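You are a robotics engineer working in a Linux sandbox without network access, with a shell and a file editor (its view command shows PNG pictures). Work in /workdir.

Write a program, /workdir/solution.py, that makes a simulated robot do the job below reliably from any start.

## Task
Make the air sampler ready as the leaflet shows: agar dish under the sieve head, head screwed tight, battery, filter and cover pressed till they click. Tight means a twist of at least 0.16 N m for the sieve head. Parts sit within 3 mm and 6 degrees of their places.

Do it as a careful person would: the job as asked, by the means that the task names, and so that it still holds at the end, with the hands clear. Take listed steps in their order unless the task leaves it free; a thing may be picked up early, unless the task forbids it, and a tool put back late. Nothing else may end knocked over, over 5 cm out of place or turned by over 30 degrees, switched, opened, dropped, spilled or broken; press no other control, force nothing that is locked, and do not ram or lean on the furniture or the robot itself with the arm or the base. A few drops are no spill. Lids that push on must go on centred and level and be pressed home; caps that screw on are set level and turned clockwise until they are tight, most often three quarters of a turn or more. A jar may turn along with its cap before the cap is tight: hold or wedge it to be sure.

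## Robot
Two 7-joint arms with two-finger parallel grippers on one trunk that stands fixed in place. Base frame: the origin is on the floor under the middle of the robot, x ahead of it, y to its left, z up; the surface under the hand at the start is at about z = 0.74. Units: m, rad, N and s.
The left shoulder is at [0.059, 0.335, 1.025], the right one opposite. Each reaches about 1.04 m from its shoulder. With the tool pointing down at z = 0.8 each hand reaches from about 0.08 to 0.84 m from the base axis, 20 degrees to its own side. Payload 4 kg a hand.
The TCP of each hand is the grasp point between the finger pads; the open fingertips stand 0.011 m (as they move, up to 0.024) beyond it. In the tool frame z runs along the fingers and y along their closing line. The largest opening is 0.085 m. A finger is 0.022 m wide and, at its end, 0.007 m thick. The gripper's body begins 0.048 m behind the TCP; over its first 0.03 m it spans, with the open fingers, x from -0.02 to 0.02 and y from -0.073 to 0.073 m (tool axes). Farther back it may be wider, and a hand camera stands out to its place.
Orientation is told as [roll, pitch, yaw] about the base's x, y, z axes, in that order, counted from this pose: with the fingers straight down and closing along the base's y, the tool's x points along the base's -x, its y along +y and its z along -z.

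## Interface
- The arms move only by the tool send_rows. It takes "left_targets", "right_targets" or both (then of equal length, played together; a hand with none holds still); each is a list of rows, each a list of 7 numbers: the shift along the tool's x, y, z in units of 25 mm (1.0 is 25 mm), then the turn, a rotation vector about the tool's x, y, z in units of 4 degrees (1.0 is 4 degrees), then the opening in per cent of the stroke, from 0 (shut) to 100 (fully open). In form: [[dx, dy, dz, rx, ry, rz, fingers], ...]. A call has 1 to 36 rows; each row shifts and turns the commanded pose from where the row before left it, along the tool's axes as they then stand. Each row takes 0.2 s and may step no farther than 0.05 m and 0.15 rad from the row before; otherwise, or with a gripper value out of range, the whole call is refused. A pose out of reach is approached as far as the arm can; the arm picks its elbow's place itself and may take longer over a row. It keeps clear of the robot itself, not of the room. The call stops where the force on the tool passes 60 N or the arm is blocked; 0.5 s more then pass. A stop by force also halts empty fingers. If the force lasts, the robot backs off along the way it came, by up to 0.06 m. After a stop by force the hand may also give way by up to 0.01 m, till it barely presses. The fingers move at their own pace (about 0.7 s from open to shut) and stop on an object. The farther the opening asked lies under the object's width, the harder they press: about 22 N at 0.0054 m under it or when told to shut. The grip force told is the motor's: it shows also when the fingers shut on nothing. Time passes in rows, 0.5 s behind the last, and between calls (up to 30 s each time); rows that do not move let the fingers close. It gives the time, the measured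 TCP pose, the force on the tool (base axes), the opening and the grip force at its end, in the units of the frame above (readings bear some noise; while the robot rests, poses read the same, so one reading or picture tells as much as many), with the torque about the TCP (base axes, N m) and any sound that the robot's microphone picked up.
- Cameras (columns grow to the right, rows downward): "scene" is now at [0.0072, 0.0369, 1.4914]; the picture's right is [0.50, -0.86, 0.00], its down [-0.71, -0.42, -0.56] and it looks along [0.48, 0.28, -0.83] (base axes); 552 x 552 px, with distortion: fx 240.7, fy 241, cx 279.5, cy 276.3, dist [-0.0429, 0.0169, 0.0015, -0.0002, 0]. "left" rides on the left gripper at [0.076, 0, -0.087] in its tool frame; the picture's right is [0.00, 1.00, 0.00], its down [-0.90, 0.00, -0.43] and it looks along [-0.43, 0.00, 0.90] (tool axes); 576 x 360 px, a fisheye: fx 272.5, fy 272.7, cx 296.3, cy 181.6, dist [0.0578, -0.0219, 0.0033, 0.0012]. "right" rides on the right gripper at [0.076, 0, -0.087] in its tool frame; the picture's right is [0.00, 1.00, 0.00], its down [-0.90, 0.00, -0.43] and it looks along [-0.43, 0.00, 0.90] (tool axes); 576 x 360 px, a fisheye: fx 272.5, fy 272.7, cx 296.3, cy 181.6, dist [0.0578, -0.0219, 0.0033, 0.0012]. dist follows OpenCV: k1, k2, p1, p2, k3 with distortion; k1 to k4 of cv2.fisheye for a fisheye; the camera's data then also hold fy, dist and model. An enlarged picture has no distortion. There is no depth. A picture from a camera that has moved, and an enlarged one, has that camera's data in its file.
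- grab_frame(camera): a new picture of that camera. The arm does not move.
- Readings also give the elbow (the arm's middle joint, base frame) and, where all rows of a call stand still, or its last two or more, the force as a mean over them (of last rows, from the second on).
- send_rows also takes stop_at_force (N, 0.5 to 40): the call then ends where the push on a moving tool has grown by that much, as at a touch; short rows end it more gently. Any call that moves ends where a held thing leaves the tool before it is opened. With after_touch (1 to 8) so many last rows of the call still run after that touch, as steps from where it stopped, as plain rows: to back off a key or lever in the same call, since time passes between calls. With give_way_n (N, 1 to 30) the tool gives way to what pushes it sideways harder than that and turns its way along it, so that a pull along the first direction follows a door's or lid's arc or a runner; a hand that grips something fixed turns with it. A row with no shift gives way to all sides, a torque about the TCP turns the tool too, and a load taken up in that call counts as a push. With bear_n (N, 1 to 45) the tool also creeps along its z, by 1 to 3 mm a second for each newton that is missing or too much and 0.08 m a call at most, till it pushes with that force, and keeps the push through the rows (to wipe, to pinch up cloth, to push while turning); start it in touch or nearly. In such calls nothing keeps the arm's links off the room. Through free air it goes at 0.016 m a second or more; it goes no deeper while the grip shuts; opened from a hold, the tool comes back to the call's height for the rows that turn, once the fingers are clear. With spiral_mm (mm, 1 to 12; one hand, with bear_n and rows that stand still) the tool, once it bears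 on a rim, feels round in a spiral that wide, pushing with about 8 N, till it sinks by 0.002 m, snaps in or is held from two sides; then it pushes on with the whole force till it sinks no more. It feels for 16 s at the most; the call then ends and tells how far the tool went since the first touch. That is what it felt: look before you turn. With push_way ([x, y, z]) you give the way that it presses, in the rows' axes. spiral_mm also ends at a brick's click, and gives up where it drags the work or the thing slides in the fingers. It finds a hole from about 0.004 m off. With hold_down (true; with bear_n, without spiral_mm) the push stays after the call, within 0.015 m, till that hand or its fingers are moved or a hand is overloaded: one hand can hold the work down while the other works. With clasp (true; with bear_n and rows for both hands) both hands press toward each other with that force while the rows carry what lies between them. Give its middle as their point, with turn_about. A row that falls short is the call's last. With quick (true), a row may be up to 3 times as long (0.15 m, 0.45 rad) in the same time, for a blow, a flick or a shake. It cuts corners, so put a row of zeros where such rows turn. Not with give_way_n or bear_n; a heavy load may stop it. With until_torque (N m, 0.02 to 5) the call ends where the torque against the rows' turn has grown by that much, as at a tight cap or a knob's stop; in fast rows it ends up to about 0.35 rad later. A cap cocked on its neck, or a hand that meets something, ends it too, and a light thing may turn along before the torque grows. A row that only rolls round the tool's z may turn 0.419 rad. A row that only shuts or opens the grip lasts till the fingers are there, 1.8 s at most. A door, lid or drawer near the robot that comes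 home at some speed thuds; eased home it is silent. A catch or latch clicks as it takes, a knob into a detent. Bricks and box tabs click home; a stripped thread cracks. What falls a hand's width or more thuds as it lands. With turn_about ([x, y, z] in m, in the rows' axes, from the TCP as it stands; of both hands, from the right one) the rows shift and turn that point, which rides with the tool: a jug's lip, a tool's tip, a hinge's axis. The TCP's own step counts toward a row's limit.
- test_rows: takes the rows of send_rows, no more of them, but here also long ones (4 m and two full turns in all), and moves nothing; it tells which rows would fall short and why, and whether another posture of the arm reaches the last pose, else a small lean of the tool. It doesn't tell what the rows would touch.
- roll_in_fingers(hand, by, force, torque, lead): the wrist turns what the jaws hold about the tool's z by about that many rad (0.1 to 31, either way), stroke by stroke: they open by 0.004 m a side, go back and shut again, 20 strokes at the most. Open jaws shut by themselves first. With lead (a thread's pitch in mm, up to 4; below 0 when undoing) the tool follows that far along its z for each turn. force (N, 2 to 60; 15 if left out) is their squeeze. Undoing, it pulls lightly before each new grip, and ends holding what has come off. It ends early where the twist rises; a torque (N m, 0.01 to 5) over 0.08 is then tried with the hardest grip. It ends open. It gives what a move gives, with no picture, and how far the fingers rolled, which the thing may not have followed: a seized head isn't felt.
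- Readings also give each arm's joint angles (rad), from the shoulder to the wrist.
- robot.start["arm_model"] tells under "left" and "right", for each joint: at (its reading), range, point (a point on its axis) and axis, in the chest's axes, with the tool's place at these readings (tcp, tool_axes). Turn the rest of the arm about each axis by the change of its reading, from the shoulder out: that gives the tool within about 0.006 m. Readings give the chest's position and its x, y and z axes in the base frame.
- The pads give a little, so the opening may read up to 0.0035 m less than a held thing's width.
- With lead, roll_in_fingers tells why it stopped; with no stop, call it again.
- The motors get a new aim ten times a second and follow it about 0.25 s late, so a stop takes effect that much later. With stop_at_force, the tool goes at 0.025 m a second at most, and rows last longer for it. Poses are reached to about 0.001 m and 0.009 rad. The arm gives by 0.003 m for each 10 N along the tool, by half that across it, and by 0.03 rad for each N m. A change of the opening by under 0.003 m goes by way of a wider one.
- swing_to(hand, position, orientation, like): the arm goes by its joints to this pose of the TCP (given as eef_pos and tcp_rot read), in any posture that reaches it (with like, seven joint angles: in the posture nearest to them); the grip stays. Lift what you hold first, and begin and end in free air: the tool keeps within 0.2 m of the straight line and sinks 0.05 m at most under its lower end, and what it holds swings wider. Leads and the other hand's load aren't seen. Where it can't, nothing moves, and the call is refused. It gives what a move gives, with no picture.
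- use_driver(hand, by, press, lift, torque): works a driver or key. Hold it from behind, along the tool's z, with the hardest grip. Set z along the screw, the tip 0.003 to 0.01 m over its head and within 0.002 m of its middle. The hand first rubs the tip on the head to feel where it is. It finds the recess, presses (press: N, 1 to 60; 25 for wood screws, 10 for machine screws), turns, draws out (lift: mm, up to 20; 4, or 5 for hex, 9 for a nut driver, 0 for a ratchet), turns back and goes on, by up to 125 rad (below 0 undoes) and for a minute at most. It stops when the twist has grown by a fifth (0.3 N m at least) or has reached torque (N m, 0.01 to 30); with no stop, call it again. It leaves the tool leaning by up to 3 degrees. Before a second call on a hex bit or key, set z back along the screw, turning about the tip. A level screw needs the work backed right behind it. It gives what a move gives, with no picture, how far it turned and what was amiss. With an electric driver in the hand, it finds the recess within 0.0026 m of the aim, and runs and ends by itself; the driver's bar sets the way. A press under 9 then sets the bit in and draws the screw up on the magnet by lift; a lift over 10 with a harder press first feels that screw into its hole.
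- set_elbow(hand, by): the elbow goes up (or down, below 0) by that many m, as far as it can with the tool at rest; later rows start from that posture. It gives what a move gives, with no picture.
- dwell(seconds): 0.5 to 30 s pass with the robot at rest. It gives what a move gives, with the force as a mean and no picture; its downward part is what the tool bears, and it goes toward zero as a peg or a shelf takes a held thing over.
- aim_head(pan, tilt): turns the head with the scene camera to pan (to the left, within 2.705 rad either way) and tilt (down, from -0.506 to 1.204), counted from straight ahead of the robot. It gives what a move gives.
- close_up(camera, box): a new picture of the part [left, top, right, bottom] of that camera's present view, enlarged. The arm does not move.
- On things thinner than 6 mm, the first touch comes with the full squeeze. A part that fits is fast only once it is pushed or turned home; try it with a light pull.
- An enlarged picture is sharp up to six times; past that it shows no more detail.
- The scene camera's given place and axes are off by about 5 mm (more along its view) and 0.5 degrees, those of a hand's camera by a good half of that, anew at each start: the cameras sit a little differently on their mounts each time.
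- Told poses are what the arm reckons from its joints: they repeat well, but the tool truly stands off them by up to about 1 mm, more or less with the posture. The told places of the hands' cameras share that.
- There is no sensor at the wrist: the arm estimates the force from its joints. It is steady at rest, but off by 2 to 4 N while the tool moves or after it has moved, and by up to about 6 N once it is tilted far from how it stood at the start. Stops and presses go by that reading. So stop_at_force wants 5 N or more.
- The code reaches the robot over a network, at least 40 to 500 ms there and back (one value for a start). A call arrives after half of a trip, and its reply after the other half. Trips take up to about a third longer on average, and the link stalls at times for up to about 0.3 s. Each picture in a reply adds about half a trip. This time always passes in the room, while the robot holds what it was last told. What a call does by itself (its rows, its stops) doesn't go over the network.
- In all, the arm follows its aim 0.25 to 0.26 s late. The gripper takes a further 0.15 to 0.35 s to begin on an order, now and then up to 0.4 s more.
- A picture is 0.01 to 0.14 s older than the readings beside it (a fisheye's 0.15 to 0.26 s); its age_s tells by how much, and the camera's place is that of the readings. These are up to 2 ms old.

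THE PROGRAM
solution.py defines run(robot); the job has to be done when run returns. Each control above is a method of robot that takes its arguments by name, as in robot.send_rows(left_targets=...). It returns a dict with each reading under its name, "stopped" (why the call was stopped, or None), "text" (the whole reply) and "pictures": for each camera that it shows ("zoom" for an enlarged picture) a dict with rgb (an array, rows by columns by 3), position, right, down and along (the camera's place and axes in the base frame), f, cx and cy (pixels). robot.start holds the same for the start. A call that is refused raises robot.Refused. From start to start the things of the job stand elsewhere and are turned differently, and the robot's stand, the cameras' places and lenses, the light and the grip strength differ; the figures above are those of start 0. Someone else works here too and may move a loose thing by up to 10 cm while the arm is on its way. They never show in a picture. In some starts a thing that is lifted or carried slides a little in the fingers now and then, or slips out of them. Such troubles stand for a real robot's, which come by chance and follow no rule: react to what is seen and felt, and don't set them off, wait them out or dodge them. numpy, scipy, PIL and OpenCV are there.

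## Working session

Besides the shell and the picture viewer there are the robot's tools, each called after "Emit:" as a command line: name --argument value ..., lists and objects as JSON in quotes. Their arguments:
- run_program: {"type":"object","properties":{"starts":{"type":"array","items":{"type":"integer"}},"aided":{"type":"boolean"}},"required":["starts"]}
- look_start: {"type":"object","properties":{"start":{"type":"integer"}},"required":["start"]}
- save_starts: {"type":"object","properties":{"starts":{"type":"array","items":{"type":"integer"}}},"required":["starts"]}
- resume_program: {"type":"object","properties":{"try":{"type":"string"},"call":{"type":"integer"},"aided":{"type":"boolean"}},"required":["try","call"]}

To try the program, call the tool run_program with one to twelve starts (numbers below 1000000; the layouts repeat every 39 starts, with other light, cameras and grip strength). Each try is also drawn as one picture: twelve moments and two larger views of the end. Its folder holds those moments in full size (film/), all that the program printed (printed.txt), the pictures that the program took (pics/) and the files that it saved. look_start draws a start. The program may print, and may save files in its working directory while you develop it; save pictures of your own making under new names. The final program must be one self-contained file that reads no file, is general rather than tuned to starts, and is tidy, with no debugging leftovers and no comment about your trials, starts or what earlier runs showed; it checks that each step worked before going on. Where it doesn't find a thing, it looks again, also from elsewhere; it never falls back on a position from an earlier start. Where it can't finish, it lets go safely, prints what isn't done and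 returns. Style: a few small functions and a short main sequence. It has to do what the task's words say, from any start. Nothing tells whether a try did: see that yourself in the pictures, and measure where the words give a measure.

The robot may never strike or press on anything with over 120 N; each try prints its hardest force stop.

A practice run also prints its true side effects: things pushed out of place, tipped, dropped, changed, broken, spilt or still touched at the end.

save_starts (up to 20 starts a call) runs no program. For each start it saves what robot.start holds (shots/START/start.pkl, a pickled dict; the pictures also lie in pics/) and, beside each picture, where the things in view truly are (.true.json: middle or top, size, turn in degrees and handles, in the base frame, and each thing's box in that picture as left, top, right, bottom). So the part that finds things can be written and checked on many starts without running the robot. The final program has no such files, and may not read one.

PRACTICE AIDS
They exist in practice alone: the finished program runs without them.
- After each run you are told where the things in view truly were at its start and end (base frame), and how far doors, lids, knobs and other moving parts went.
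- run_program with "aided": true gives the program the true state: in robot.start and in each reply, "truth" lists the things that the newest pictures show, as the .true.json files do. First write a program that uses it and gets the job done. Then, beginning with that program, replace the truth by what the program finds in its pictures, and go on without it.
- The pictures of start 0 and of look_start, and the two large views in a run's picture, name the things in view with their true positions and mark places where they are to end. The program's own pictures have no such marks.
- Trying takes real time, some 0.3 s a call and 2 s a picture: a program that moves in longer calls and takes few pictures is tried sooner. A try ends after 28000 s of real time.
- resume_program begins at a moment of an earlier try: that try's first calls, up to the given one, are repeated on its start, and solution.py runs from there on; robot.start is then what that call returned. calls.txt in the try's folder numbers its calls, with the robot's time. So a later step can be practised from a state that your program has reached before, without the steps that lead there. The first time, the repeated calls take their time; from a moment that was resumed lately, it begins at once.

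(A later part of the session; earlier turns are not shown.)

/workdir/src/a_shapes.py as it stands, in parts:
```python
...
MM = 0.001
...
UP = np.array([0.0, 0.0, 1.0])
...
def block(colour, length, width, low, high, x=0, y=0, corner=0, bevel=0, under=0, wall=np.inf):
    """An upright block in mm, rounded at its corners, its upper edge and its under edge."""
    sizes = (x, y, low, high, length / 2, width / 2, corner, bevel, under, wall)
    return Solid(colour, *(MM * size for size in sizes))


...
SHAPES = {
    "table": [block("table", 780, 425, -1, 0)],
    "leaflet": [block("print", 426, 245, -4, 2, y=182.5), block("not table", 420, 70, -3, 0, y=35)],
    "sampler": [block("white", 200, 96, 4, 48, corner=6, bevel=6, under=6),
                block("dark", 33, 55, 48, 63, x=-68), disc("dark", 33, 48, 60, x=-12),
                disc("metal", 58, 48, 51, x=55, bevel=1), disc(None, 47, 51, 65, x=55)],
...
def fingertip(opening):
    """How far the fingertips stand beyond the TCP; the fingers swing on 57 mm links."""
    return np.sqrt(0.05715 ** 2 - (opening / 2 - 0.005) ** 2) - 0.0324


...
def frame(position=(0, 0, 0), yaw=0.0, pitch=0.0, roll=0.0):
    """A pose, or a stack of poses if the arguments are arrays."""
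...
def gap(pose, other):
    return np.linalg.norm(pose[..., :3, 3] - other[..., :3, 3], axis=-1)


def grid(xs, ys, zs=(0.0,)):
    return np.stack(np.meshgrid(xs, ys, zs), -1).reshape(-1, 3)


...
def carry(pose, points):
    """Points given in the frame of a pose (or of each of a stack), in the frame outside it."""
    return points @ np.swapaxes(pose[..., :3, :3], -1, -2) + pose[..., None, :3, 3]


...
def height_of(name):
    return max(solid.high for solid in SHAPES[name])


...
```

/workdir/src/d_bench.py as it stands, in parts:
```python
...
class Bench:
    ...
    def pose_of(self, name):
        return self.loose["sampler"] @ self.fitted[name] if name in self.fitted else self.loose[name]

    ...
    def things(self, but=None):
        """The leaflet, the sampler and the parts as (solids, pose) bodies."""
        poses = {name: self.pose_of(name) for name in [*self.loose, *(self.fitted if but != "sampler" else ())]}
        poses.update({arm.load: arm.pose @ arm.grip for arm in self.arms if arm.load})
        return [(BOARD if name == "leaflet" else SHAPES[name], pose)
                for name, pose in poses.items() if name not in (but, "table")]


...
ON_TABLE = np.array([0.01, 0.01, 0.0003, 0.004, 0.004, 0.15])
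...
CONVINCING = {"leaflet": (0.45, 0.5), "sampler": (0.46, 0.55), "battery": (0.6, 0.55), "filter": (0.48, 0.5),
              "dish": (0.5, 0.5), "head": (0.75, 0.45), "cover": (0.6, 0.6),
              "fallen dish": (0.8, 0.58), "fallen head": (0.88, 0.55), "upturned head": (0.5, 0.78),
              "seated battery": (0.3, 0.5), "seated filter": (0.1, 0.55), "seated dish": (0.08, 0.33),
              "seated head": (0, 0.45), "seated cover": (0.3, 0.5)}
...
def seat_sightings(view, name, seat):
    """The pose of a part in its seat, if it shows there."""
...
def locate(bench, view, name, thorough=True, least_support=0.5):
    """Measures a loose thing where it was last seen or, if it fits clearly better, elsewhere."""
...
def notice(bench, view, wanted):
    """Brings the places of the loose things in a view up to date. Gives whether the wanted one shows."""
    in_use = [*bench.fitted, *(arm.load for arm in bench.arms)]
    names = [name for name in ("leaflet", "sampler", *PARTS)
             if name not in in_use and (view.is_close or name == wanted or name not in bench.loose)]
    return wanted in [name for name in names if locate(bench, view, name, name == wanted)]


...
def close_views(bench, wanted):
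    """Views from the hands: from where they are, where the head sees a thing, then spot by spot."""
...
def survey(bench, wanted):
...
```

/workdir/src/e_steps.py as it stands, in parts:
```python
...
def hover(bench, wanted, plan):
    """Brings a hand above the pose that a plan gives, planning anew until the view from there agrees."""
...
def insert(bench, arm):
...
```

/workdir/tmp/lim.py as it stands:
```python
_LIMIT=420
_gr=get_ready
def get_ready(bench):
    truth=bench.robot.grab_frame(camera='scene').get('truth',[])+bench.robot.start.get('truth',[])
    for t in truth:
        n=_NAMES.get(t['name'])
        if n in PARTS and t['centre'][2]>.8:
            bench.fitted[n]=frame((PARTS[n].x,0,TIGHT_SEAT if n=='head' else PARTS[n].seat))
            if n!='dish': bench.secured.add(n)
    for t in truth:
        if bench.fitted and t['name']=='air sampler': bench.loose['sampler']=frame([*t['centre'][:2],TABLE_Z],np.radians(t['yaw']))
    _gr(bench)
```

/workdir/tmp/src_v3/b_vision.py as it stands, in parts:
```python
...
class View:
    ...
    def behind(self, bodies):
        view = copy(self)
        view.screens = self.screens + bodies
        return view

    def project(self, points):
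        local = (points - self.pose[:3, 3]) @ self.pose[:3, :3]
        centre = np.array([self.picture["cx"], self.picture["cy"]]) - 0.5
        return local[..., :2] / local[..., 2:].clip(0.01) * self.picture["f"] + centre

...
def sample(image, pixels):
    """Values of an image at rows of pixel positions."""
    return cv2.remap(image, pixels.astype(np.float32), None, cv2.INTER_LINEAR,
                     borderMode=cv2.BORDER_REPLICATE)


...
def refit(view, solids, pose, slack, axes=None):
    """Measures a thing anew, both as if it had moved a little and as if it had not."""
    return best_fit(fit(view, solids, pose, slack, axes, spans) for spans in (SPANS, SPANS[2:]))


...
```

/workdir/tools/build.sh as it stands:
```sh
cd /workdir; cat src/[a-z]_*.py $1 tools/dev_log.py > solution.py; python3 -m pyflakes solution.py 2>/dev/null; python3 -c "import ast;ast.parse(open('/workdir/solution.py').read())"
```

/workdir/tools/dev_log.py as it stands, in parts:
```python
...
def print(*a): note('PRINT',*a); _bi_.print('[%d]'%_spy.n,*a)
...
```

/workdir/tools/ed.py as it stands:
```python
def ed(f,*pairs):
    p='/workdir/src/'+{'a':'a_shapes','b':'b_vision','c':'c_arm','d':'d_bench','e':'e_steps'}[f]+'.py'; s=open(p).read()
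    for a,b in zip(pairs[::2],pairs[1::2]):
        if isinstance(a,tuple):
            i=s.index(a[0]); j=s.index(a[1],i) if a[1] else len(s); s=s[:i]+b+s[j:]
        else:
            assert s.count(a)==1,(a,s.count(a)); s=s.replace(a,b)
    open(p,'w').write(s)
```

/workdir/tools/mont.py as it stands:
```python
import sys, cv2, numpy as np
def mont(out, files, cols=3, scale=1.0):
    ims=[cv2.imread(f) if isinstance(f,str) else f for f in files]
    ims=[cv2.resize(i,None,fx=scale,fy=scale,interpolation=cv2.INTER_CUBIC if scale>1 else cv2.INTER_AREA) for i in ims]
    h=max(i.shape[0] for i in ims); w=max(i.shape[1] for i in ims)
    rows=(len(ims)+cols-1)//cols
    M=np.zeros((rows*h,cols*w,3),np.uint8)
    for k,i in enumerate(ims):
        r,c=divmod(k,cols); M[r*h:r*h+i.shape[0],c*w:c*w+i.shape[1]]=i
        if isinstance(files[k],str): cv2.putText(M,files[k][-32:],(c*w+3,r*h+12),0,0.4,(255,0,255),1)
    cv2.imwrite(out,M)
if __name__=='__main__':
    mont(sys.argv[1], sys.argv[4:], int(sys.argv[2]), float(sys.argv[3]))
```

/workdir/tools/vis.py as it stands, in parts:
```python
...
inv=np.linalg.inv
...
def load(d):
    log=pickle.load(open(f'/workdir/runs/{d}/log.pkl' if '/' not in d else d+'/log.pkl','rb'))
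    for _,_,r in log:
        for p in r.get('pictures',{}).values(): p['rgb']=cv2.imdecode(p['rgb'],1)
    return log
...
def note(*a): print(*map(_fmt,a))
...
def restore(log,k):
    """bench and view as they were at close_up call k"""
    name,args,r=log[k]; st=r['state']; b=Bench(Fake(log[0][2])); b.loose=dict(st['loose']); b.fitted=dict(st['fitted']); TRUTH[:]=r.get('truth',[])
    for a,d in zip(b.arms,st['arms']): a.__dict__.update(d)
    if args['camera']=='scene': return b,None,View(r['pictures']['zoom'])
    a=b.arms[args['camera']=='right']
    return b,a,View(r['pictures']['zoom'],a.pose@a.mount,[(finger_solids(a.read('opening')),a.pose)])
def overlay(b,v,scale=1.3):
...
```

```bash
cd /workdir && awk -F'[][ ]' '$2>=199 && $2<=250' runs/044_start10/notes.txt | grep -v -e travel -e "local sampler" -e "local leaflet" -e "local cover" -e unwound -e "seat head 0 " | cut -c1-150 | head -50; echo; awk -F'[][ ]' '$2>=131 && $2<=300' runs/044_start5/notes.txt | grep -v -e travel -e "local sampler" -e "local leaflet" -e "local cover" -e unwound -e "seat head 0 " -e "^    " | cut -c1-150 | head -90
```

```text
[202 560]   local head 0.6667 <729.0 265.1 801.4 | 25.7 0.1 -0.3> MISS [141.  206.2  49.5] tilt 90
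[202 560]   sighting fallen head 0.9055 0.5607 <580.8 46.1 767.4 | -121.1 90.0 -180.0> MISS [ 1.1  0.9 -0.6] tilt 90
[202 560]   seat head 0.7273 <-0.1 0.2 -0.0 | -0.0 -0.1 -0.1> MISS [139.7 207.9  50. ] tilt 90
[202 560]   way up 0.6667 0.6914
[202 560] plan take the head 0.4614 left <727.6 264.6 838.1 | -154.2 7.9 0.3> 0.054 0.07
[204 567]   local head 0.3032 <728.6 264.8 801.4 | 25.9 0.1 -0.3> MISS [140.6 205.9  49.5] tilt 90
[204 567]   seat head 0.3013 <-0.0 -0.1 0.1 | 0.0 0.2 0.0> MISS [140.6 206.4  50.4] tilt 90
[205 567]   local head 0.2581 <728.6 264.9 801.4 | 26.0 0.1 -0.3> MISS [140.6 206.   49.5] tilt 90
[205 567]   seat head 0.2692 <0.0 -0.0 0.1 | 0.0 0.2 0.0> MISS [140.6 206.9  50.4] tilt 90
[208 583]   local head 0.2 <726.3 265.1 801.4 | 25.7 0.1 -0.3> MISS [138.3 206.2  49.5] tilt 90
[208 583] plan look at the table 0.1928 left <615.8 134.3 980.0 | -120.0 0.0 0.0>
[212 595]   local head 0.72 <728.2 265.8 801.4 | 25.6 0.1 -0.3> MISS [140.2 206.9  49.5] tilt 90
[212 595]   sighting fallen head 0.9106 0.5794 <580.3 45.9 767.4 | -120.6 90.0 -179.9> MISS [ 0.6  0.8 -0.6] tilt 90
[212 595]   seat head 0.75 <-0.1 0.2 -0.0 | -0.0 -0.1 -0.2> MISS [138.9 208.   50.3] tilt 90
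[212 595]   way up 0.72 0.7045
[212 595] plan take the head 0.4579 left <726.7 265.4 838.1 | -154.4 7.9 0.3> 0.054 0.07
[214 602]   local head 0.271 <727.6 266.2 801.4 | 25.2 0.1 -0.3> MISS [139.6 207.3  49.5] tilt 90
[214 602]   seat head 0.2645 <0.1 0.3 -0.0 | -0.0 0.2 -0.2> MISS [140.  206.9  50.4] tilt 90
[215 602]   local head 0.2774 <727.8 266.0 801.4 | 25.3 0.1 -0.3> MISS [139.8 207.1  49.5] tilt 90
[215 602]   seat head 0.2774 <0.1 0.0 -0.0 | 0.0 0.2 -0.0> MISS [140.1 206.9  50.3] tilt 90
[218 618]   local head 0.2222 <725.8 264.9 801.4 | 25.6 0.1 -0.3> MISS [137.8 206.   49.5] tilt 90
[218 618] plan look at the table 0.193 left <615.8 134.3 980.0 | -120.0 0.0 0.0>
[222 632]   local head 0.7273 <726.9 267.8 801.4 | 25.4 0.1 -0.3> MISS [138.9 208.9  49.5] tilt 90
[222 632]   sighting fallen head 0.9147 0.5701 <580.7 45.8 767.4 | -121.2 90.0 179.4> MISS [ 0.9  0.7 -0.6] tilt 90
[222 632]   sighting fallen head 0.8982 0.5547 <598.9 67.9 767.4 | 56.4 90.0 -171.6> MISS [ 0.1 -3.1 -0.6] tilt 90
[222 632]   seat head 0.7391 <0.0 0.2 0.0 | 0.0 -0.0 -0.2> MISS [139.7 208.   50.4] tilt 90
[222 632]   way up 0.7273 0.6707
[222 632] plan take the head 0.4536 left <725.4 267.4 838.1 | -154.5 7.9 0.3> 0.054 0.07
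[224 640]   local head 0.2803 <727.0 268.6 801.4 | 25.1 0.1 -0.3> MISS [139.  209.7  49.5] tilt 90
[224 640]   seat head 0.2675 <-0.0 0.1 -0.0 | -0.0 0.1 -0.1> MISS [140.  206.5  50.4] tilt 90
[225 640]   local head 0.2548 <726.8 268.4 801.4 | 25.3 0.1 -0.3> MISS [138.8 209.5  49.5] tilt 90
[225 640]   seat head 0.2803 <0.1 0.2 -0.1 | -0.0 0.1 -0.1> MISS [139.9 206.9  50.2] tilt 90
[228 656]   local head 0.1778 <725.9 266.2 801.4 | 25.4 0.1 -0.3> MISS [137.9 207.3  49.5] tilt 90
[228 656] plan look at the table 0.1929 left <615.8 134.3 980.0 | -120.0 0.0 0.0>
[232 671]   local head 0.7083 <726.0 268.0 801.4 | 25.5 0.1 -0.3> MISS [138.  209.1  49.5] tilt 90
[232 671]   sighting fallen head 0.9066 0.5849 <580.9 45.7 767.4 | -119.7 90.0 -179.2> MISS [ 1.1  0.6 -0.6] tilt 90
[232 671]   sighting fallen head 0.8968 0.5735 <598.8 67.2 767.4 | 45.1 90.0 176.6> MISS [ 0.1 -3.8 -0.6] tilt 90
[232 671]   seat head 0.7083 <-0.1 0.2 -0.0 | -0.0 -0.1 -0.2> MISS [139.2 207.7  50.4] tilt 90
[232 671]   way up 0.7083 0.5952
[232 671] plan take the head 0.4514 left <724.5 267.5 838.1 | -154.5 7.9 0.3> 0.054 0.07
[232 671] PRINT Trouble: things do not stay where they were seen
[234 680] plan take the head 0.4514 left <724.5 267.5 838.1 | -154.5 7.9 0.3> 0.054 0.07
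[236 683]   local head 0.2564 <726.2 268.4 801.4 | 25.4 0.1 -0.3> MISS [138.1 209.6  49.5] tilt 90
[236 683]   seat head 0.2611 <-0.1 0.2 0.1 | 0.0 0.1 -0.1> MISS [139.9 208.2  50.4] tilt 90
[237 683]   local head 0.25 <726.4 268.1 801.4 | 25.5 0.1 -0.3> MISS [138.4 209.2  49.5] tilt 90
[237 683]   seat head 0.2548 <-0.2 0.2 0.1 | 0.0 0.1 -0.1> MISS [139.9 208.3  50.4] tilt 90
[240 699]   local head 0.2889 <723.9 264.4 801.4 | 25.5 0.1 -0.3> MISS [135.9 205.5  49.5] tilt 90
[240 699] plan look at the table 0.193 left <615.8 134.3 980.0 | -120.0 0.0 0.0>
[244 713]   local head 0.75 <725.4 267.9 801.4 | 25.5 0.1 -0.3> MISS [137.4 209.   49.5] tilt 90
[244 713]   seat head 0.6667 <-0.0 0.2 0.0 | 0.0 -0.0 -0.2> MISS [138.5 207.8  50.3] tilt 90

[131 323] DROPPED head
[131 323] PRINT Trouble: dev drop head
[134 326]   sighting head 0.8245 0.46 <576.2 318.9 740.1 | -0.3 0.0 0.0> MISS [ 2.2 -1.1  0.2] tilt 180
[134 326]   sighting upturned head 0.7728 0.9345 <574.8 319.4 772.3 | 1.5 -0.0 0.0> MISS [ 0.8 -0.6  0.2] tilt 180
[134 326]   seat head 0.1622 <-0.4 0.2 0.1 | 0.0 -0.4 0.1> MISS [-162.4   15.    61.8] tilt 180
[134 326] plan look at the table 0.02595 left <464.9 282.5 980.0 | 135.0 0.0 0.0>
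[136 332]   seat dish 0.5167 <0.1 0.5 0.3 | 0.0 -0.1 0.1> MISS [ 0.8 -0.6  1.5] tilt 0
[136 332]   seat score dish 0.9166
[136 332] plan take the head 56.11 right <567.8 318.0 766.9 | -168.5 36.0 -0.0> 0.0546 0.0706
[141 352]   local head 1 <574.5 320.7 772.3 | 5.4 -0.0 0.0> MISS [0.5 0.7 0.2] tilt 180
[141 352] plan take the head 56.08 right <567.5 318.7 766.9 | -164.6 36.0 -0.0> 0.0546 0.0706
[143 357]   local head 1 <574.0 320.0 772.2 | 5.1 -0.0 0.0> MISS [ 0.1 -0.   0.1] tilt 180
[144 360] at <568.0 318.2 767.4 | -164.9 36.1 -0.3> [0.88 0.09 0.59]
[145 363] gripped 0.0548 38.9
[146 365] plan set the head down 93.88 right <512.8 16.4 773.9 | 120.2 -53.9 -0.4>
[148 372] plan set the head down 93.27 right <512.8 16.4 773.9 | 120.2 -53.9 -0.4>
[150 379] set down [-0.72  0.35  0.26] [-1.7 -1.7  3.1]
[152 382] plan take the head 2.606 right <496.6 44.7 779.5 | 120.0 45.0 -0.0> 0.054 0.07
[154 387]   local head 0.6767 <514.5 12.6 767.3 | 29.8 -80.0 -90.0> MISS [-0.5 -0.4 -0.7] tilt 90
[154 387]   sighting fallen head 0.9397 0.6864 <499.5 38.6 767.3 | -60.2 90.0 -0.0> MISS [ 0.5 -2.4 -0.7] tilt 90
[154 387]   sighting fallen head 0.9331 0.6767 <514.5 12.6 767.3 | -58.7 90.0 -178.4> MISS [-0.5 -0.4 -0.7] tilt 90
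[154 387] plan take the head 2.013 right <518.0 6.3 779.5 | 119.9 -45.0 0.0> 0.054 0.07
[156 394]   local head 0.6579 <499.2 40.1 767.3 | -60.3 90.0 -0.1> MISS [ 0.2 -0.9 -0.7] tilt 90
[156 394]   seat head 0.2955 <0.0 0.1 0.4 | 0.0 -0.0 -0.1> MISS [-95.7 307.2  50.2] tilt 90
[156 394] plan take the head 1.861 right <517.7 7.8 779.5 | 119.8 -45.0 0.0> 0.054 0.07
[158 405]   local head 0.615 <498.7 39.8 767.2 | -61.6 89.9 -1.3> MISS [-0.3 -1.2 -0.8] tilt 90
[158 405]   seat head 0.569 <-0.0 -0.0 -1.1 | -0.0 0.2 -0.1> MISS [-95.6 307.3  48.7] tilt 90
[158 405]   seat score head 0.1599
[159 412] at <517.2 7.4 779.1 | 119.7 -44.9 0.1> [ 0.11 -0.13 -0.32]
[160 414] gripped 0.0539 39.4
[161 417] plan put the head in 0.1508 right <413.1 322.2 839.3 | -82.1 44.9 0.1>
[163 425] plan put the head in 0.02453 right <413.1 323.8 839.3 | -82.8 44.9 0.2>
[164 425]   load 0.5274 <411.7 333.4 873.5 | 97.7 0.0 0.0> MISS [-0.3 -0.6  5.6] tilt 180 slid <2.6 0.0 -3.9 | 0.1 0.0 0.0>
[164 425] plan put the head in 0.1119 right <412.9 324.6 834.7 | -82.7 44.9 0.2>
[166 436]    .. send_rows {'stop_at_force': 8} stopped in row 13 (right hand): the force on the tool changed by as much as was asked; the commanded po
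[166 436] PRINT Trouble: the right hand met something on its way
[169 441] plan set the head down 1.242 right <548.0 1.1 772.9 | -75.0 45.1 0.1>
[171 445] plan set the head down 0.7094 right <548.0 1.1 772.9 | -75.0 45.1 0.1>
[173 452]    .. send_rows {'stop_at_force': 6} stopped in row 14 (right hand): the force on the tool changed by as much as was asked; the commanded po
[173 452] set down [ 0.66 -0.35  5.25] [ 0.2 -1.3  1.3]
[175 456] plan look at the table 0.1851 left <373.4 399.4 980.0 | -60.0 0.0 0.0>
[180 469]   seat dish 0.5593 <-0.4 -0.4 0.5 | -0.0 0.5 -0.4> MISS [-0.7  0.5  1.8] tilt 0
[180 469]   seat score dish 0.9983
[180 469] plan take the head 0.1768 left <545.2 12.1 775.4 | -105.0 0.0 0.0> 0.054 0.07
[182 476]   local head 0.5323 <547.1 13.3 740.0 | 105.0 -0.0 -0.0> MISS [1.1 0.3 0.2] tilt 180
[182 476]   sighting head 0.9928 0.5161 <547.4 12.8 740.0 | -0.2 -0.0 -0.0> MISS [ 1.4 -0.2  0.2] tilt 180
[182 476]   sighting upturned head 0.9575 0.9607 <546.0 12.0 772.3 | -0.0 0.0 -0.0> MISS [ 0.  -1.   0.2] tilt 180
[182 476] plan take the head 54.45 left <546.0 20.7 766.2 | -90.0 -45.0 -0.0> 0.0546 0.0706
[184 483]   local head 0.8916 <546.4 12.5 772.3 | 0.1 0.0 -0.1> MISS [ 0.4 -0.5  0.2] tilt 180
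[184 483] plan take the head 54.39 left <546.4 21.2 766.2 | -89.9 -45.1 -0.0> 0.0546 0.0706
[186 486]   local head 0.9119 <547.1 11.4 772.6 | 1.7 -0.0 -0.1> MISS [ 1.2 -1.6  0.5] tilt 180
[187 490] at <546.5 20.8 766.2 | -88.3 -45.2 -0.1> [-0.4   0.74 -0.27]
[188 493] gripped 0.0548 39.2
[189 495] plan set the head down 92.44 left <545.1 6.2 776.9 | 90.0 44.9 -0.1>
[191 503] plan set the head down 92.31 left <545.1 6.2 776.9 | 90.0 44.9 -0.1>
[193 510] set down [-0.15  0.18 -0.41] [ 1.1  1.3 -0.4]
[195 514] plan take the head 2.364 right <545.2 -25.0 779.5 | 90.0 -45.0 0.0> 0.054 0.07
[203 548]   local head 0.7904 <541.4 12.7 767.2 | 0.3 0.0 90.0> MISS [-1.5  0.6 -0.8] tilt 90
[203 548]   seat head 0.4651 <0.1 -0.0 0.3 | 0.0 -0.1 -0.2> MISS [-133.   336.3   50.1] tilt 90
[203 548]   seat score head 0.2527
[203 548] plan take the head 2.078 right <541.6 -24.4 779.4 | 90.3 -45.0 0.0> 0.054 0.07
[205 558]   local head 0.7643 <542.6 13.9 767.5 | 0.4 0.0 90.0> MISS [-0.3  1.8 -0.5] tilt 90
[205 558]   seat head 0.7209 <0.0 0.0 1.0 | -0.0 0.0 -0.3> MISS [-133.1  336.3   50.8] tilt 90
[205 558]   seat score head 0.2574
[206 571] at <541.8 -22.7 779.2 | 90.4 -45.1 -0.2> [-1.07  0.55 -0.4 ]
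[207 573] gripped 0.0548 39.4
[208 575] plan put the head in 0.5157 right <407.6 321.0 838.2 | -102.2 44.5 -0.0>
[215 604] plan look at the table 0.1906 left <381.0 352.4 980.0 | -75.0 0.0 0.0>
[221 622] plan put the head in 0.6268 right <408.7 324.9 838.2 | -102.8 44.6 -0.0>
[231 663] plan look at the table 0.191 left <381.1 352.5 980.0 | -75.0 0.0 0.0>
[235 671] plan put the head in 0.6232 right <408.0 325.2 838.2 | -102.7 44.6 -0.1>
[245 712] plan look at the table 0.1909 left <381.1 352.6 980.0 | -75.0 0.0 0.0>
[249 720] plan put the head in 0.621 right <408.6 325.2 838.2 | -102.8 44.6 -0.1>
[259 761] plan look at the table 0.1907 left <381.1 352.6 980.0 | -75.0 0.0 0.0>
[263 769] plan put the head in 0.6213 right <408.9 324.8 838.2 | -102.8 44.6 -0.1>
[265 778]    .. send_rows {} stopped in row 10 (right hand): the held thing left the tool; the commanded pose is now the measured one thud [-0.5, -0.9
[265 778] PRINT Trouble: stopped in row 10 (right hand): the held thing left the tool; the commanded pose is now the measured one
[266 779]    .. dwell {'seconds': 0.5} None thud [0.7, -2.0, 1.1] [-0.9, 1.5, 0.8]
[271 785] plan look at the table 0.191 left <439.6 385.7 980.0 | -75.0 0.0 0.0>
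[275 794]   seat head 0.3271 <0.9 -0.0 -0.4 | -0.0 0.6 0.0> MISS [-88.5 882.9 801.3] tilt 0
[275 794] plan look at the table 0.07208 left <475.2 135.7 980.0 | -105.0 0.0 0.0>
[277 802] plan look at the table 0.007831 left <481.6 635.7 980.0 | -105.0 0.0 0.0>
[279 810]   seat head 0.3385 <-0.1 0.5 0.4 | -0.0 0.0 -0.2> MISS [-87.6 882.4 802.3] tilt 0
[279 810] plan look at the table 0.1102 left <400.1 820.7 980.0 | -30.0 0.0 0.0>
[281 824] leaning 
[281 824] leaning at <281.6 79.2 767.6 | 41.7 89.0 99.4> MISS [-209.8  610.6  751.6] tilt 0
[281 824] plan look at the table 0.06048 left <373.9 403.4 980.0 | -60.0 0.0 0.0>
[283 858]   seat dish 0.4915 <-0.5 -0.2 0.5 | 0.0 0.5 -0.3> MISS [-0.1  0.1  1.9] tilt 0
[283 858]   seat score dish 0.9974
[283 858] plan take the head 2.375 right <301.2 47.6 779.7 | 123.2 -45.2 -1.4> 0.054 0.07
```

```bash
cd /workdir && awk -F'[][ ]' '$2>=208 && $2<=226' runs/044_start5/notes.txt | grep sampler | cut -c1-150; cat > /tmp/q.py <<'E'
import sys; sys.path.insert(0,'/workdir/tools')
import vis; from vis import *
ims=[]
for d,ks in (('044_start5',(210,164,205)),('044_start10',(145,202,152))):
    log=load(d)
    for k in ks:
        b,arm,v=restore(log,k); ims.append(cv2.resize(overlay(b,v,1),(480,480)))
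mont('tmp/a.png',ims,3)
E
python3 /tmp/q.py
```

```text
[210 583]   local sampler 0.4758 <408.6 280.8 740.9 | 87.8 0.2 -0.1> MISS [-0.4 -0.1  1.4] tilt 0
[211 583]   local sampler 0.4909 <408.6 280.9 740.9 | 87.8 0.2 -0.1> MISS [-0.5  0.   1.4] tilt 0
[215 604]   local sampler 0.8796 <400.4 280.0 740.9 | 87.1 0.2 -0.1> MISS [-8.6 -0.9  1.4] tilt 0
[221 622]   local sampler 0.8839 <408.9 281.1 740.8 | 87.5 0.2 -0.1> MISS [-0.1  0.2  1.3] tilt 0
[226 643]   local sampler 0.4903 <409.1 280.9 740.8 | 87.5 0.2 -0.1> MISS [ 0.1 -0.   1.3] tilt 0
```

View /workdir/tmp/a.png

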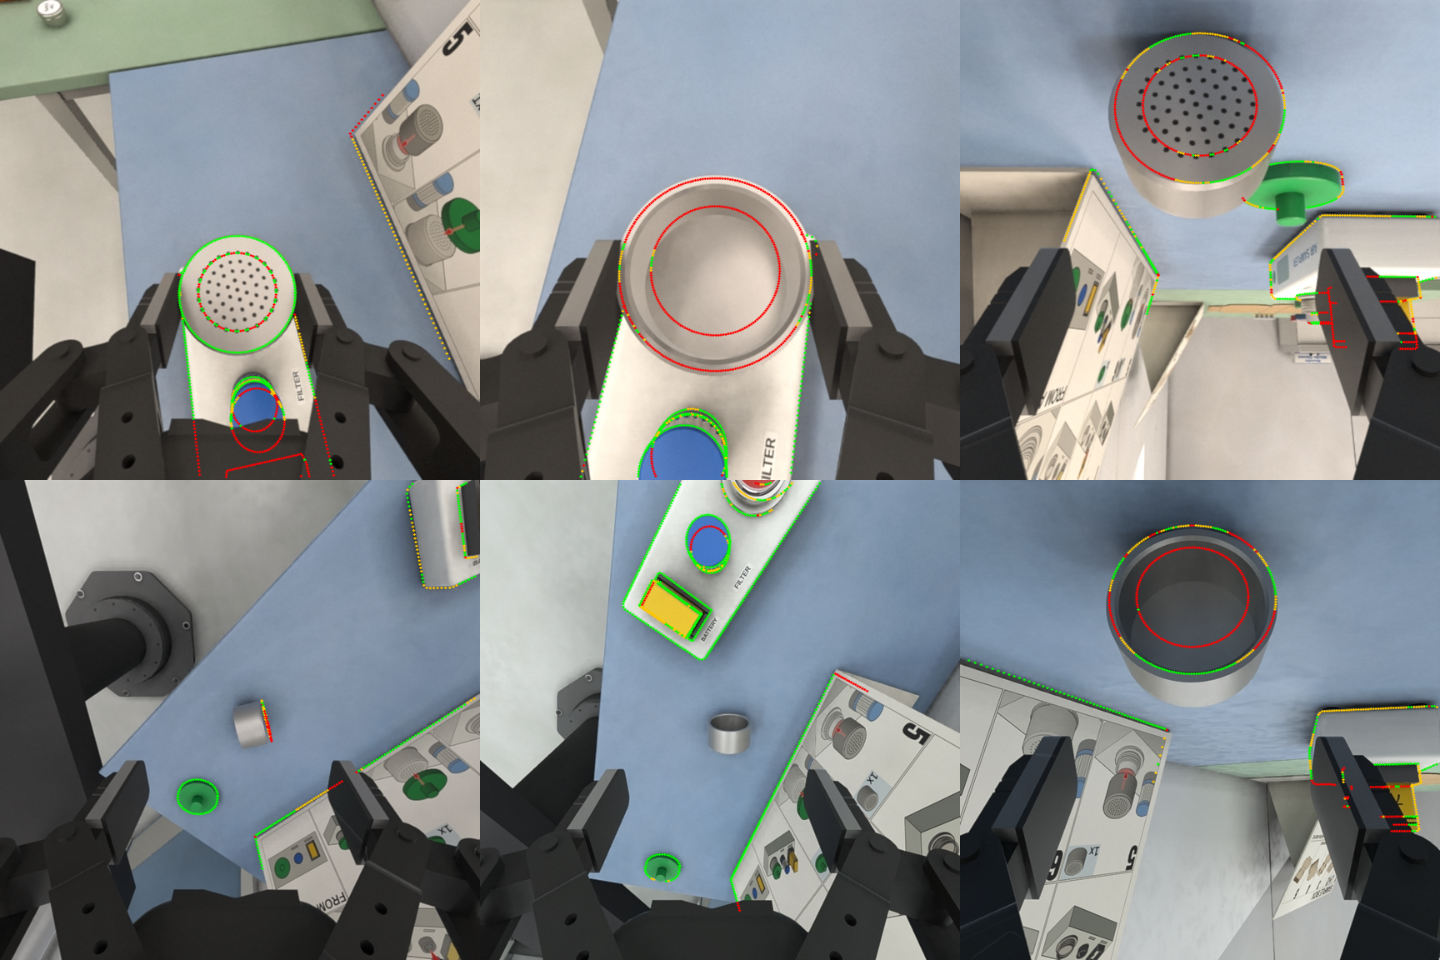

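```bash
cd /workdir/tools && python3 - <<'E'
from ed import ed
ed('a',('def finger_solids','def hand_balls'),'''def hand_solids(opening):
    """The palm and the pad, back and knuckle of both fingers, in the tool frame."""
    tip, half = fingertip(opening) / MM, opening / 2 / MM
    layers = [(23, 0, 7.5, 38, 0), (18, 7, 14, 45, 7), (38, 2, 34, 100, 40)]
    return [block(None, 41, 76, -100, -48)] + [
        block(None, width, outer - inner, tip - back, tip - front, y=side * (half + (inner + outer) / 2))
        for width, inner, outer, back, front in layers for side in (-1, 1)]


''')
ed('c','finger_solids','hand_solids')
ed('d',('def which_way_up','def locate'),'''def right_way_round(view, pose, before):
    """A head looks much the same end for end: it lies as it did, unless the view is into its open end."""
    end_for_end = frame(height_of("head") * UP, roll=np.pi)
    if pose[:2, 2] @ before[:2, 2] < -0.7:
        pose = pose @ end_for_end
    if (inv(pose) @ view.pose)[2, 3] < 0.7 * gap(pose, view.pose):
        return pose
    other, support = refit(view, SHAPES["upturned head"], pose @ end_for_end, ON_TABLE)
    to_beat = max(CONVINCING["upturned head"][1], refit(view, SHAPES["head"], pose, ON_TABLE)[1])
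    note("  way round", to_beat, support)
    return other if support > to_beat else pose


''',
('    if support:\n        doubtful','    return support > 0'),'''    if support and name == "head" and view.is_close:
        pose = right_way_round(view, pose, bench.loose.get(name, pose))
    if support:
        bench.loose[name] = pose
''')
E
sed -i 's/finger_solids/hand_solids/g' /workdir/tools/*.py; grep -n finger_solids /workdir/src/*; cd /workdir; cat > tools/t_seat2.py <<'E'
import sys,time; sys.path.insert(0,'/workdir/tools')
import os,warnings; os.environ['OMP_NUM_THREADS']='1'; os.environ['OPENBLAS_NUM_THREADS']='1'; warnings.simplefilter('ignore')
import vis; from vis import *
from multiprocessing import Pool
cv2.setNumThreads(1); vis.note=lambda *a:None
CONVINCING['seated head']=(-1,.4)
def job(d):
    log=load(d); out=[]
    for k,(n,a,r) in enumerate(log):
        if n!='close_up' or 'state' not in r or 'leaflet' not in r['state']['loose'] or a['camera']=='scene': continue
        st=r['state']; name='head'
        if 'dish' not in st['fitted'] or 'cover' in st['fitted'] or any(q['load'] for q in st['arms']) or 'sampler' not in st['loose']: continue
        b,arm,v=restore(log,k); w=v.behind(b.things(name)); true='head' in st['fitted']
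        if true: locate(b,v,'sampler',False)
        seat=b.pose_of('head') if true else b.seat('head')
        for p,su,ed,m in seat_sightings(w,name,seat):
            pts=grid(np.linspace(-.018,.018,25),np.linspace(-.018,.018,25),[.0322]); pts=pts[np.hypot(*pts[:,:2].T)<.018]
            px=w.project(carry(p,pts))[None]
            out.append((d[14:],k,[true,a['box'][2]-a['box'][0],su,(m-su)/.6,ed,sample(w.maps['metal'],px).mean(),sample(w.maps['red'],px).mean(),gap(w.pose,p),(inv(p)@w.pose)[2,3]/gap(w.pose,p)]))
    return out
if __name__=='__main__':
    D=[os.path.dirname(f) for f in sorted(glob.glob('/workdir/runs/*/log.pkl')) if f[14:17]>='019']
    R=sum(Pool(2).map(job,D,1),[]); pickle.dump(R,open('/workdir/tmp/seat2.pkl','wb'))
    A=np.array([r[2] for r in R],float)
    for box in (360,250):
        B=A[(A[:,0]==1)&(A[:,1]==box)]; print(box,len(B)); print(np.percentile(B[:,2:],[0,2,10,50,100],axis=0))
    for r in R:
        if not r[2][0] and r[2][2]>.45 and r[2][3]>0: print(r[:2],np.round(r[2][1:],2))
E
time python3 tools/t_seat2.py
```

```text
360 111
[[  0.5    0.18  36.     0.99   0.     0.2    0.42]
 [  0.55   0.24  43.4    1.     0.     0.2    0.47]
 [  0.71   0.38  85.     1.     0.     0.2    0.82]
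 [  0.8    0.49 128.     1.     0.     0.21   0.93]
 [  0.84   0.67 164.     1.     0.     0.42   0.99]]
250 250
[[  0.46   0.1   55.32   0.69   0.     0.16   0.17]
 [  0.61   0.3  168.9    0.95   0.     0.16   0.84]
 [  0.69   0.37 192.     0.97   0.     0.16   0.88]
 [  0.77   0.52 209.     1.     0.     0.21   0.93]
 [  0.81   0.7  274.     1.     0.     0.28   1.  ]]
('043_start10', 177) [250.     0.53   0.25  39.4    1.     0.     0.44   0.07]
('043_start10', 216) [250.     0.74   0.3   63.     1.     0.     0.39   0.08]
('044_start5', 158) [250.     0.57   0.16  33.     0.92   0.     0.46   0.07]
('044_start5', 203) [360.     0.51   0.18  22.     0.22   0.     0.51   0.22]
('044_start5', 205) [250.     0.72   0.26  31.     0.84   0.     0.49   0.07]
real	8m35.572s
user	16m44.049s
sys	0m4.890s
```

```bash
cd /workdir/tools && python3 - <<'E'
from ed import ed
ed('d','''    if thorough:
        seen += seat''','''    if thorough and gap(view.pose, bench.seat(name)) < 0.35:
        seen += seat''')
E
cd /workdir; awk -F'[][ ]' '$2>=137 && $2<=156' runs/044_start23/notes.txt | grep -e dish | cut -c1-150; awk -F'[][ ]' '$2>=227 && $2<=232' runs/044_start28/notes.txt | grep -e cover | cut -c1-150; ls runs/044_start28/film | tail -3; python3 tools/mont.py tmp/a.png 2 0.7 $(ls runs/044_start23/film/* | tail -2) $(ls runs/044_start28/film/* | tail -2)
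```

```text
[137 326] DROPPED dish
[137 326] PRINT Trouble: dev drop dish
[140 328]   seat dish 0.3158 <0.2 0.3 -0.2 | 0.0 -0.0 -0.0> MISS [-40.  -40.9  48. ] tilt 72
[147 348]   seat dish 0.3651 <-0.1 -0.2 -0.1 | 0.0 0.0 0.1> MISS [-39.4 -42.6  48.1] tilt 72
[147 348]   seat score dish 0
[149 353]   seat dish 0.1746 <-0.2 -0.1 -0.3 | -0.0 0.1 -0.0> MISS [-39.5 -46.1  47.9] tilt 72
[154 372]   sighting dish 0.7822 0.6875 <640.0 -62.3 740.0 | -0.0 -0.0 -0.0> MISS [ -1.   -0.3 -12.4] tilt 72
[154 372]   seat dish 0.2424 <-0.0 0.0 -0.0 | -0.0 -0.0 -0.0> MISS [-38.1 -40.   48.1] tilt 72
[154 372]   sighting dish 0.9342 0.5517 <633.6 -63.6 759.1 | 30.7 76.1 -2.5> MISS [-1.2  2.4  0.9] tilt 72
[154 372]   sighting dish 0.9126 0.5862 <637.7 -56.7 774.0 | 31.9 76.1 -5.9> MISS [ 2.5  9.9 15.8] tilt 72
[154 372] plan take the dish inf left <640.0 -62.3 770.5 | -0.0 -0.0 -0.0> 0.038 0.054
[154 372] plan reach the dish inf left <609.0 -62.3 770.5 | 0.0 0.0 0.0> [0.05 0.   0.  ]
[154 372] PRINT Trouble: no hand has room to reach the dish
[156 378] plan take the dish inf left <640.0 -62.3 770.5 | -0.0 -0.0 -0.0> 0.038 0.054
[156 378] plan reach the dish inf left <609.0 -62.3 770.5 | 0.0 0.0 0.0> [0.05 0.   0.  ]
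[156 378] PRINT Trouble: no hand has room to reach the dish
[227 492] DROPPED cover
[227 492] PRINT Trouble: dev drop cover
[230 494]   sighting cover 1 0.8163 <596.8 -42.5 766.8 | 139.1 -39.0 0.0> MISS [  4.4  -3.  -16.7] tilt 66
[230 494]   seat cover 0.2133 <-0.0 -0.0 -0.1 | 0.0 0.0 -0.0> MISS [ 47.  -52.5  58.1] tilt 66
[230 494] plan take the cover inf left <578.9 -27.0 737.6 | 139.1 -39.0 0.0> 0.018 0.034
[230 494] plan reach the cover inf left <578.2 -80.4 770.5 | 0.0 0.0 0.0> [0.02 0.05 0.  ]
[230 494] PRINT Trouble: no hand has room to reach the cover
[232 499] plan take the cover inf left <578.9 -27.0 737.6 | 139.1 -39.0 0.0> 0.018 0.034
[232 499] plan reach the cover inf left <578.2 -80.4 770.5 | 0.0 0.0 0.0> [0.02 0.05 0.  ]
[232 499] PRINT Trouble: no hand has room to reach the cover
09_354s.png
10_442s.png
11_525s.png
```

View /workdir/tmp/a.png

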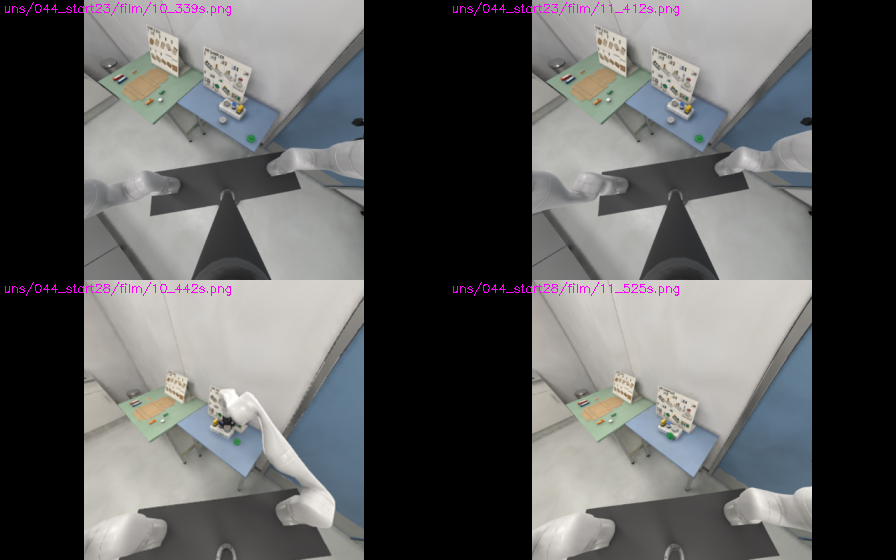

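```bash
cd /workdir/tools && python3 - <<'E'
from ed import ed
ed('d','''def survey(bench, wanted):
    views = []
    for view in close_views(bench, wanted):
        if notice(bench, view, wanted):''','''def survey(bench, wanted, doubting=False):
    """Looks about till a view shows a thing; failing that, or if in doubt, takes all the views together."""
    views = []
    for view in close_views(bench, wanted):
        if notice(bench, view, wanted) and not doubting:''')
ed('e','''    arm, pose, way = hover(bench, name, plan)
''','''    try:
        arm, pose, way = hover(bench, name, plan)
    except NoRoom:
        survey(bench, name, doubting=True)
        raise
''')
E
cd /workdir; sh tools/build.sh tmp/lim.py
```

```text
(no output)
```

Emit:
resume_program --try "044_start28" --call 227 --aided true

```text
start 28: the program ran to its end; ended at 588 s after 49 calls; force stops 0; side effects: none; picture: runs/045_start28/film.png
truly, at the start (base frame, m): air sampler middle [0.669, -0.044, 0.772], turned -129.0 degrees; agar dish middle [0.432, -0.251, 0.747], turned -38.0 degrees; battery pack middle [0.62, 0.049, 0.765], turned -124.0 degrees; exhaust filter middle [0.8, 0.117, 0.764], turned -106.0 degrees; sieve head middle [0.451, -0.089, 0.756], turned 141.0 degrees; dust cover middle [0.539, -0.155, 0.753], turned -1.0 degrees; leaflet middle [0.813, -0.104, 0.887], turned -136.0 degrees
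truly, at the end (base frame, m): air sampler middle [0.668, -0.044, 0.772], turned -129.0 degrees; battery pack middle [0.711, 0.009, 0.814], turned -129.0 degrees; exhaust filter middle [0.676, -0.035, 0.814], turned -78.0 degrees; sieve head middle [0.634, -0.086, 0.808], turned -27.0 degrees; dust cover middle [0.634, -0.086, 0.831], turned -48.0 degrees
[47] Not fitted and secured: dish
```

Emit:
resume_program --try "044_start23" --call 137 --aided true

```text
start 23: the program ran to its end; ended at 791 s after 202 calls; force stops 0; side effects: none; picture: runs/046_start23/film.png
truly, at the start (base frame, m): air sampler middle [0.563, -0.144, 0.772], turned 46.0 degrees; agar dish middle [0.417, -0.282, 0.747], turned -116.0 degrees; battery pack middle [0.693, 0.132, 0.765], turned 13.0 degrees; exhaust filter middle [0.663, -0.015, 0.764], turned 49.0 degrees; sieve head middle [0.473, -0.051, 0.756], turned 113.0 degrees; dust cover middle [0.294, -0.233, 0.753], turned -108.0 degrees; leaflet middle [0.788, -0.118, 0.887], turned -138.0 degrees
truly, at the end (base frame, m): air sampler middle [0.563, -0.143, 0.772], turned 46.0 degrees; battery pack middle [0.515, -0.192, 0.814], turned 46.0 degrees; exhaust filter middle [0.555, -0.152, 0.814], turned 54.0 degrees; sieve head middle [0.601, -0.104, 0.808], turned 113.0 degrees; dust cover middle [0.601, -0.104, 0.831], turned -108.0 degrees
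[65] Trouble: the dish does not sit in its place
[200] The air sampler is ready.
```

Emit:
resume_program --try "044_start10" --call 110 --aided true

```text
start 10: the program ran to its end; ended at 602 s after 136 calls; force stops 0; side effects: none; picture: runs/047_start10/film.png
truly, at the start (base frame, m): air sampler middle [0.679, 0.244, 0.772], turned 26.0 degrees; agar dish middle [0.451, -0.002, 0.747], turned 136.0 degrees; battery pack middle [0.574, 0.116, 0.765], turned 41.0 degrees; exhaust filter middle [0.794, 0.068, 0.764], turned 119.0 degrees; sieve head middle [0.501, 0.098, 0.756], turned -129.0 degrees; dust cover middle [0.342, -0.135, 0.753], turned -102.0 degrees; leaflet middle [0.629, -0.127, 0.887], turned -137.0 degrees
truly, at the end (base frame, m): air sampler middle [0.679, 0.244, 0.772], turned 26.0 degrees; agar dish middle [0.728, 0.268, 0.807], turned 140.0 degrees; battery pack middle [0.617, 0.214, 0.815], turned 26.0 degrees; exhaust filter middle [0.668, 0.238, 0.814], turned 95.0 degrees; sieve head middle [0.728, 0.268, 0.808], turned 106.0 degrees; dust cover middle [0.728, 0.268, 0.831], turned -49.0 degrees; leaflet middle [0.629, -0.127, 0.887], turned -137.0 degrees
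[134] The air sampler is ready.
```

Emit:
resume_program --try "044_start5" --call 131 --aided true

```text
start 5: the program ran to its end; ended at 695 s after 156 calls; force stops 0; side effects: none; picture: runs/048_start5/film.png
truly, at the start (base frame, m): air sampler middle [0.409, 0.281, 0.772], turned 87.0 degrees; agar dish middle [0.349, 0.074, 0.747], turned -4.0 degrees; battery pack middle [0.522, 0.55, 0.765], turned 163.0 degrees; exhaust filter middle [0.405, 0.448, 0.764], turned -88.0 degrees; sieve head middle [0.518, 0.233, 0.756], turned 123.0 degrees; dust cover middle [0.486, 0.121, 0.753], turned -105.0 degrees; leaflet middle [0.663, 0.31, 0.887], turned -90.0 degrees
truly, at the end (base frame, m): air sampler middle [0.409, 0.281, 0.772], turned 88.0 degrees; agar dish middle [0.411, 0.336, 0.807], turned 123.0 degrees; battery pack middle [0.406, 0.213, 0.813], turned 87.0 degrees; exhaust filter middle [0.408, 0.269, 0.814], turned -130.0 degrees; sieve head middle [0.411, 0.336, 0.808], turned 75.0 degrees; dust cover middle [0.411, 0.336, 0.831], turned -107.0 degrees; tin middle [0.228, 0.83, 0.748], turned -90.0 degrees
[154] The air sampler is ready.
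```

```bash
cd /workdir && cp tmp/final_v3.py solution.py; grep -e "plan take the dish" -e "plan put the dish" -e "plan set the dish" -e "plan reach" -e " load " -e "seat dish 0.[4-9]" -e "seat score dish" -e PRINT -e cpu runs/046_start23/notes.txt | cut -c1-160 | head -60; grep -h cpu runs/04[5-8]*/notes.txt
```

```text
[21 360]   seat score dish 0
[29 380]   seat score dish 0
[38 408] plan take the dish 13.54 left <649.9 -50.3 776.9 | 40.8 18.0 -10.9> 0.038 0.054
[40 435] plan take the dish 13.57 left <647.8 -51.2 776.9 | 40.9 18.0 -10.9> 0.038 0.054
[45 444] plan put the dish in 1.973 left <603.8 -93.0 826.3 | -103.9 -54.1 -0.0>
[48 454] plan put the dish in 1.852 left <605.1 -92.5 826.5 | -103.9 -54.2 -0.2>
[49 454]   load 0.9248 <599.2 -112.8 870.1 | -93.9 2.8 0.3> MISS [ -1.8  -8.2 -10.3] tilt 0 slid <1.8 -0.0 12.7 | -0.2 3.1 0.0>
[49 454] plan put the dish in 0.2927 left <607.5 -83.0 834.9 | -104.2 -57.4 0.1>
[52 462]   load 0.9015 <601.8 -104.6 810.7 | -94.2 0.1 -0.4> MISS [-2.1 -7.6 -9.7] tilt 3 slid <0.0 0.0 0.0 | -0.1 0.0 0.0>
[52 462] plan put the dish in 0.2819 left <607.9 -80.1 835.0 | -104.4 -57.1 0.5>
[65 497] PRINT Trouble: the dish does not sit in its place
[83 548]   seat score dish 0.6271
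[83 548] plan take the dish 1.604 right <601.4 -100.3 838.2 | -100.4 15.4 0.8> 0.038 0.054
[89 568]   seat dish 0.4362 <0.4 0.3 -0.2 | -0.0 0.1 -0.0> MISS [-2.6 -7.  -3.7] tilt 15
[89 568]   seat score dish 0.6731
[89 568] plan take the dish 1.35 right <602.6 -100.2 838.2 | -100.2 15.4 0.8> 0.038 0.054
[91 572]   seat score dish 0.7429
[94 579] plan put the dish in 1.2 right <601.2 -104.0 831.7 | -113.8 0.1 0.0>
[96 581] plan put the dish in 1.155 right <601.2 -103.1 831.7 | -113.9 0.1 0.1>
[97 581]   load 0.9009 <601.3 -102.7 875.1 | -104.5 0.1 -0.6> MISS [-0.6  1.2 -0.4] tilt 1 slid <0.1 0.1 -0.2 | 0.0 -0.0 0.5>
[97 581] plan put the dish in 1.258 right <601.1 -103.1 831.5 | -113.9 0.1 0.6>
[100 586]   load 0.9061 <602.3 -103.6 811.1 | -104.3 0.1 0.0> MISS [-0.7  0.4 -0.4] tilt 0 slid <-0.1 0.1 0.1 | -0.0 -0.0 0.3>
[100 586] plan put the dish in 1.271 right <600.6 -103.7 831.5 | -113.8 0.0 0.9>
[104 592]   seat dish 0.8506 <-0.2 0.2 0.2 | -0.0 1.4 -0.1> MISS [0.3 1.2 1.5] tilt 0
[104 592]   seat score dish 0.9955
[114 611]   load 0.7596 <599.5 -102.8 867.7 | 5.8 -0.0 0.0> MISS [-0.5  1.2 -1.2] tilt 0 slid <-0.9 0.0 0.6 | -0.0 0.0 0.0>
[117 618]   load 0.7459 <600.9 -101.5 811.3 | 5.6 -0.1 -0.1> MISS [-1.2  0.5 -0.6] tilt 0 slid <-0.0 -0.0 0.1 | -0.0 0.0 0.0>
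[190 766]   load 0.9769 <601.7 -100.8 866.8 | -4.1 0.2 -0.0> MISS [0.7 1.2 0.3] tilt 0 slid <0.7 0.0 -0.8 | -0.1 0.0 0.1>
[193 773]   load 0.9942 <602.4 -103.4 830.3 | -4.1 0.6 0.1> MISS [-0.5  0.6 -0.2] tilt 1 slid <0.0 0.0 -0.1 | -0.0 0.0 0.0>
[200 791] PRINT The air sampler is ready.
[200 791] cpu 102.1
[47 588] cpu 23.19
[200 791] cpu 102.1
[134 602] cpu 46.51
[154 695] cpu 53.16
```

```bash
cd /workdir && python3 tools/final.py; grep -n -e "note(" -e truth -e "miss(" -e "open(" solution.py; awk 'length>120' solution.py; wc -l solution.py; cp solution.py tmp/final_v4.py; rm -rf tmp/src_v4; cp -r src tmp/src_v4; diff tmp/final_v3.py solution.py | grep -c '^[<>]'
```

```text
unused run
1441 lines; longest 118
1441 solution.py
104
```

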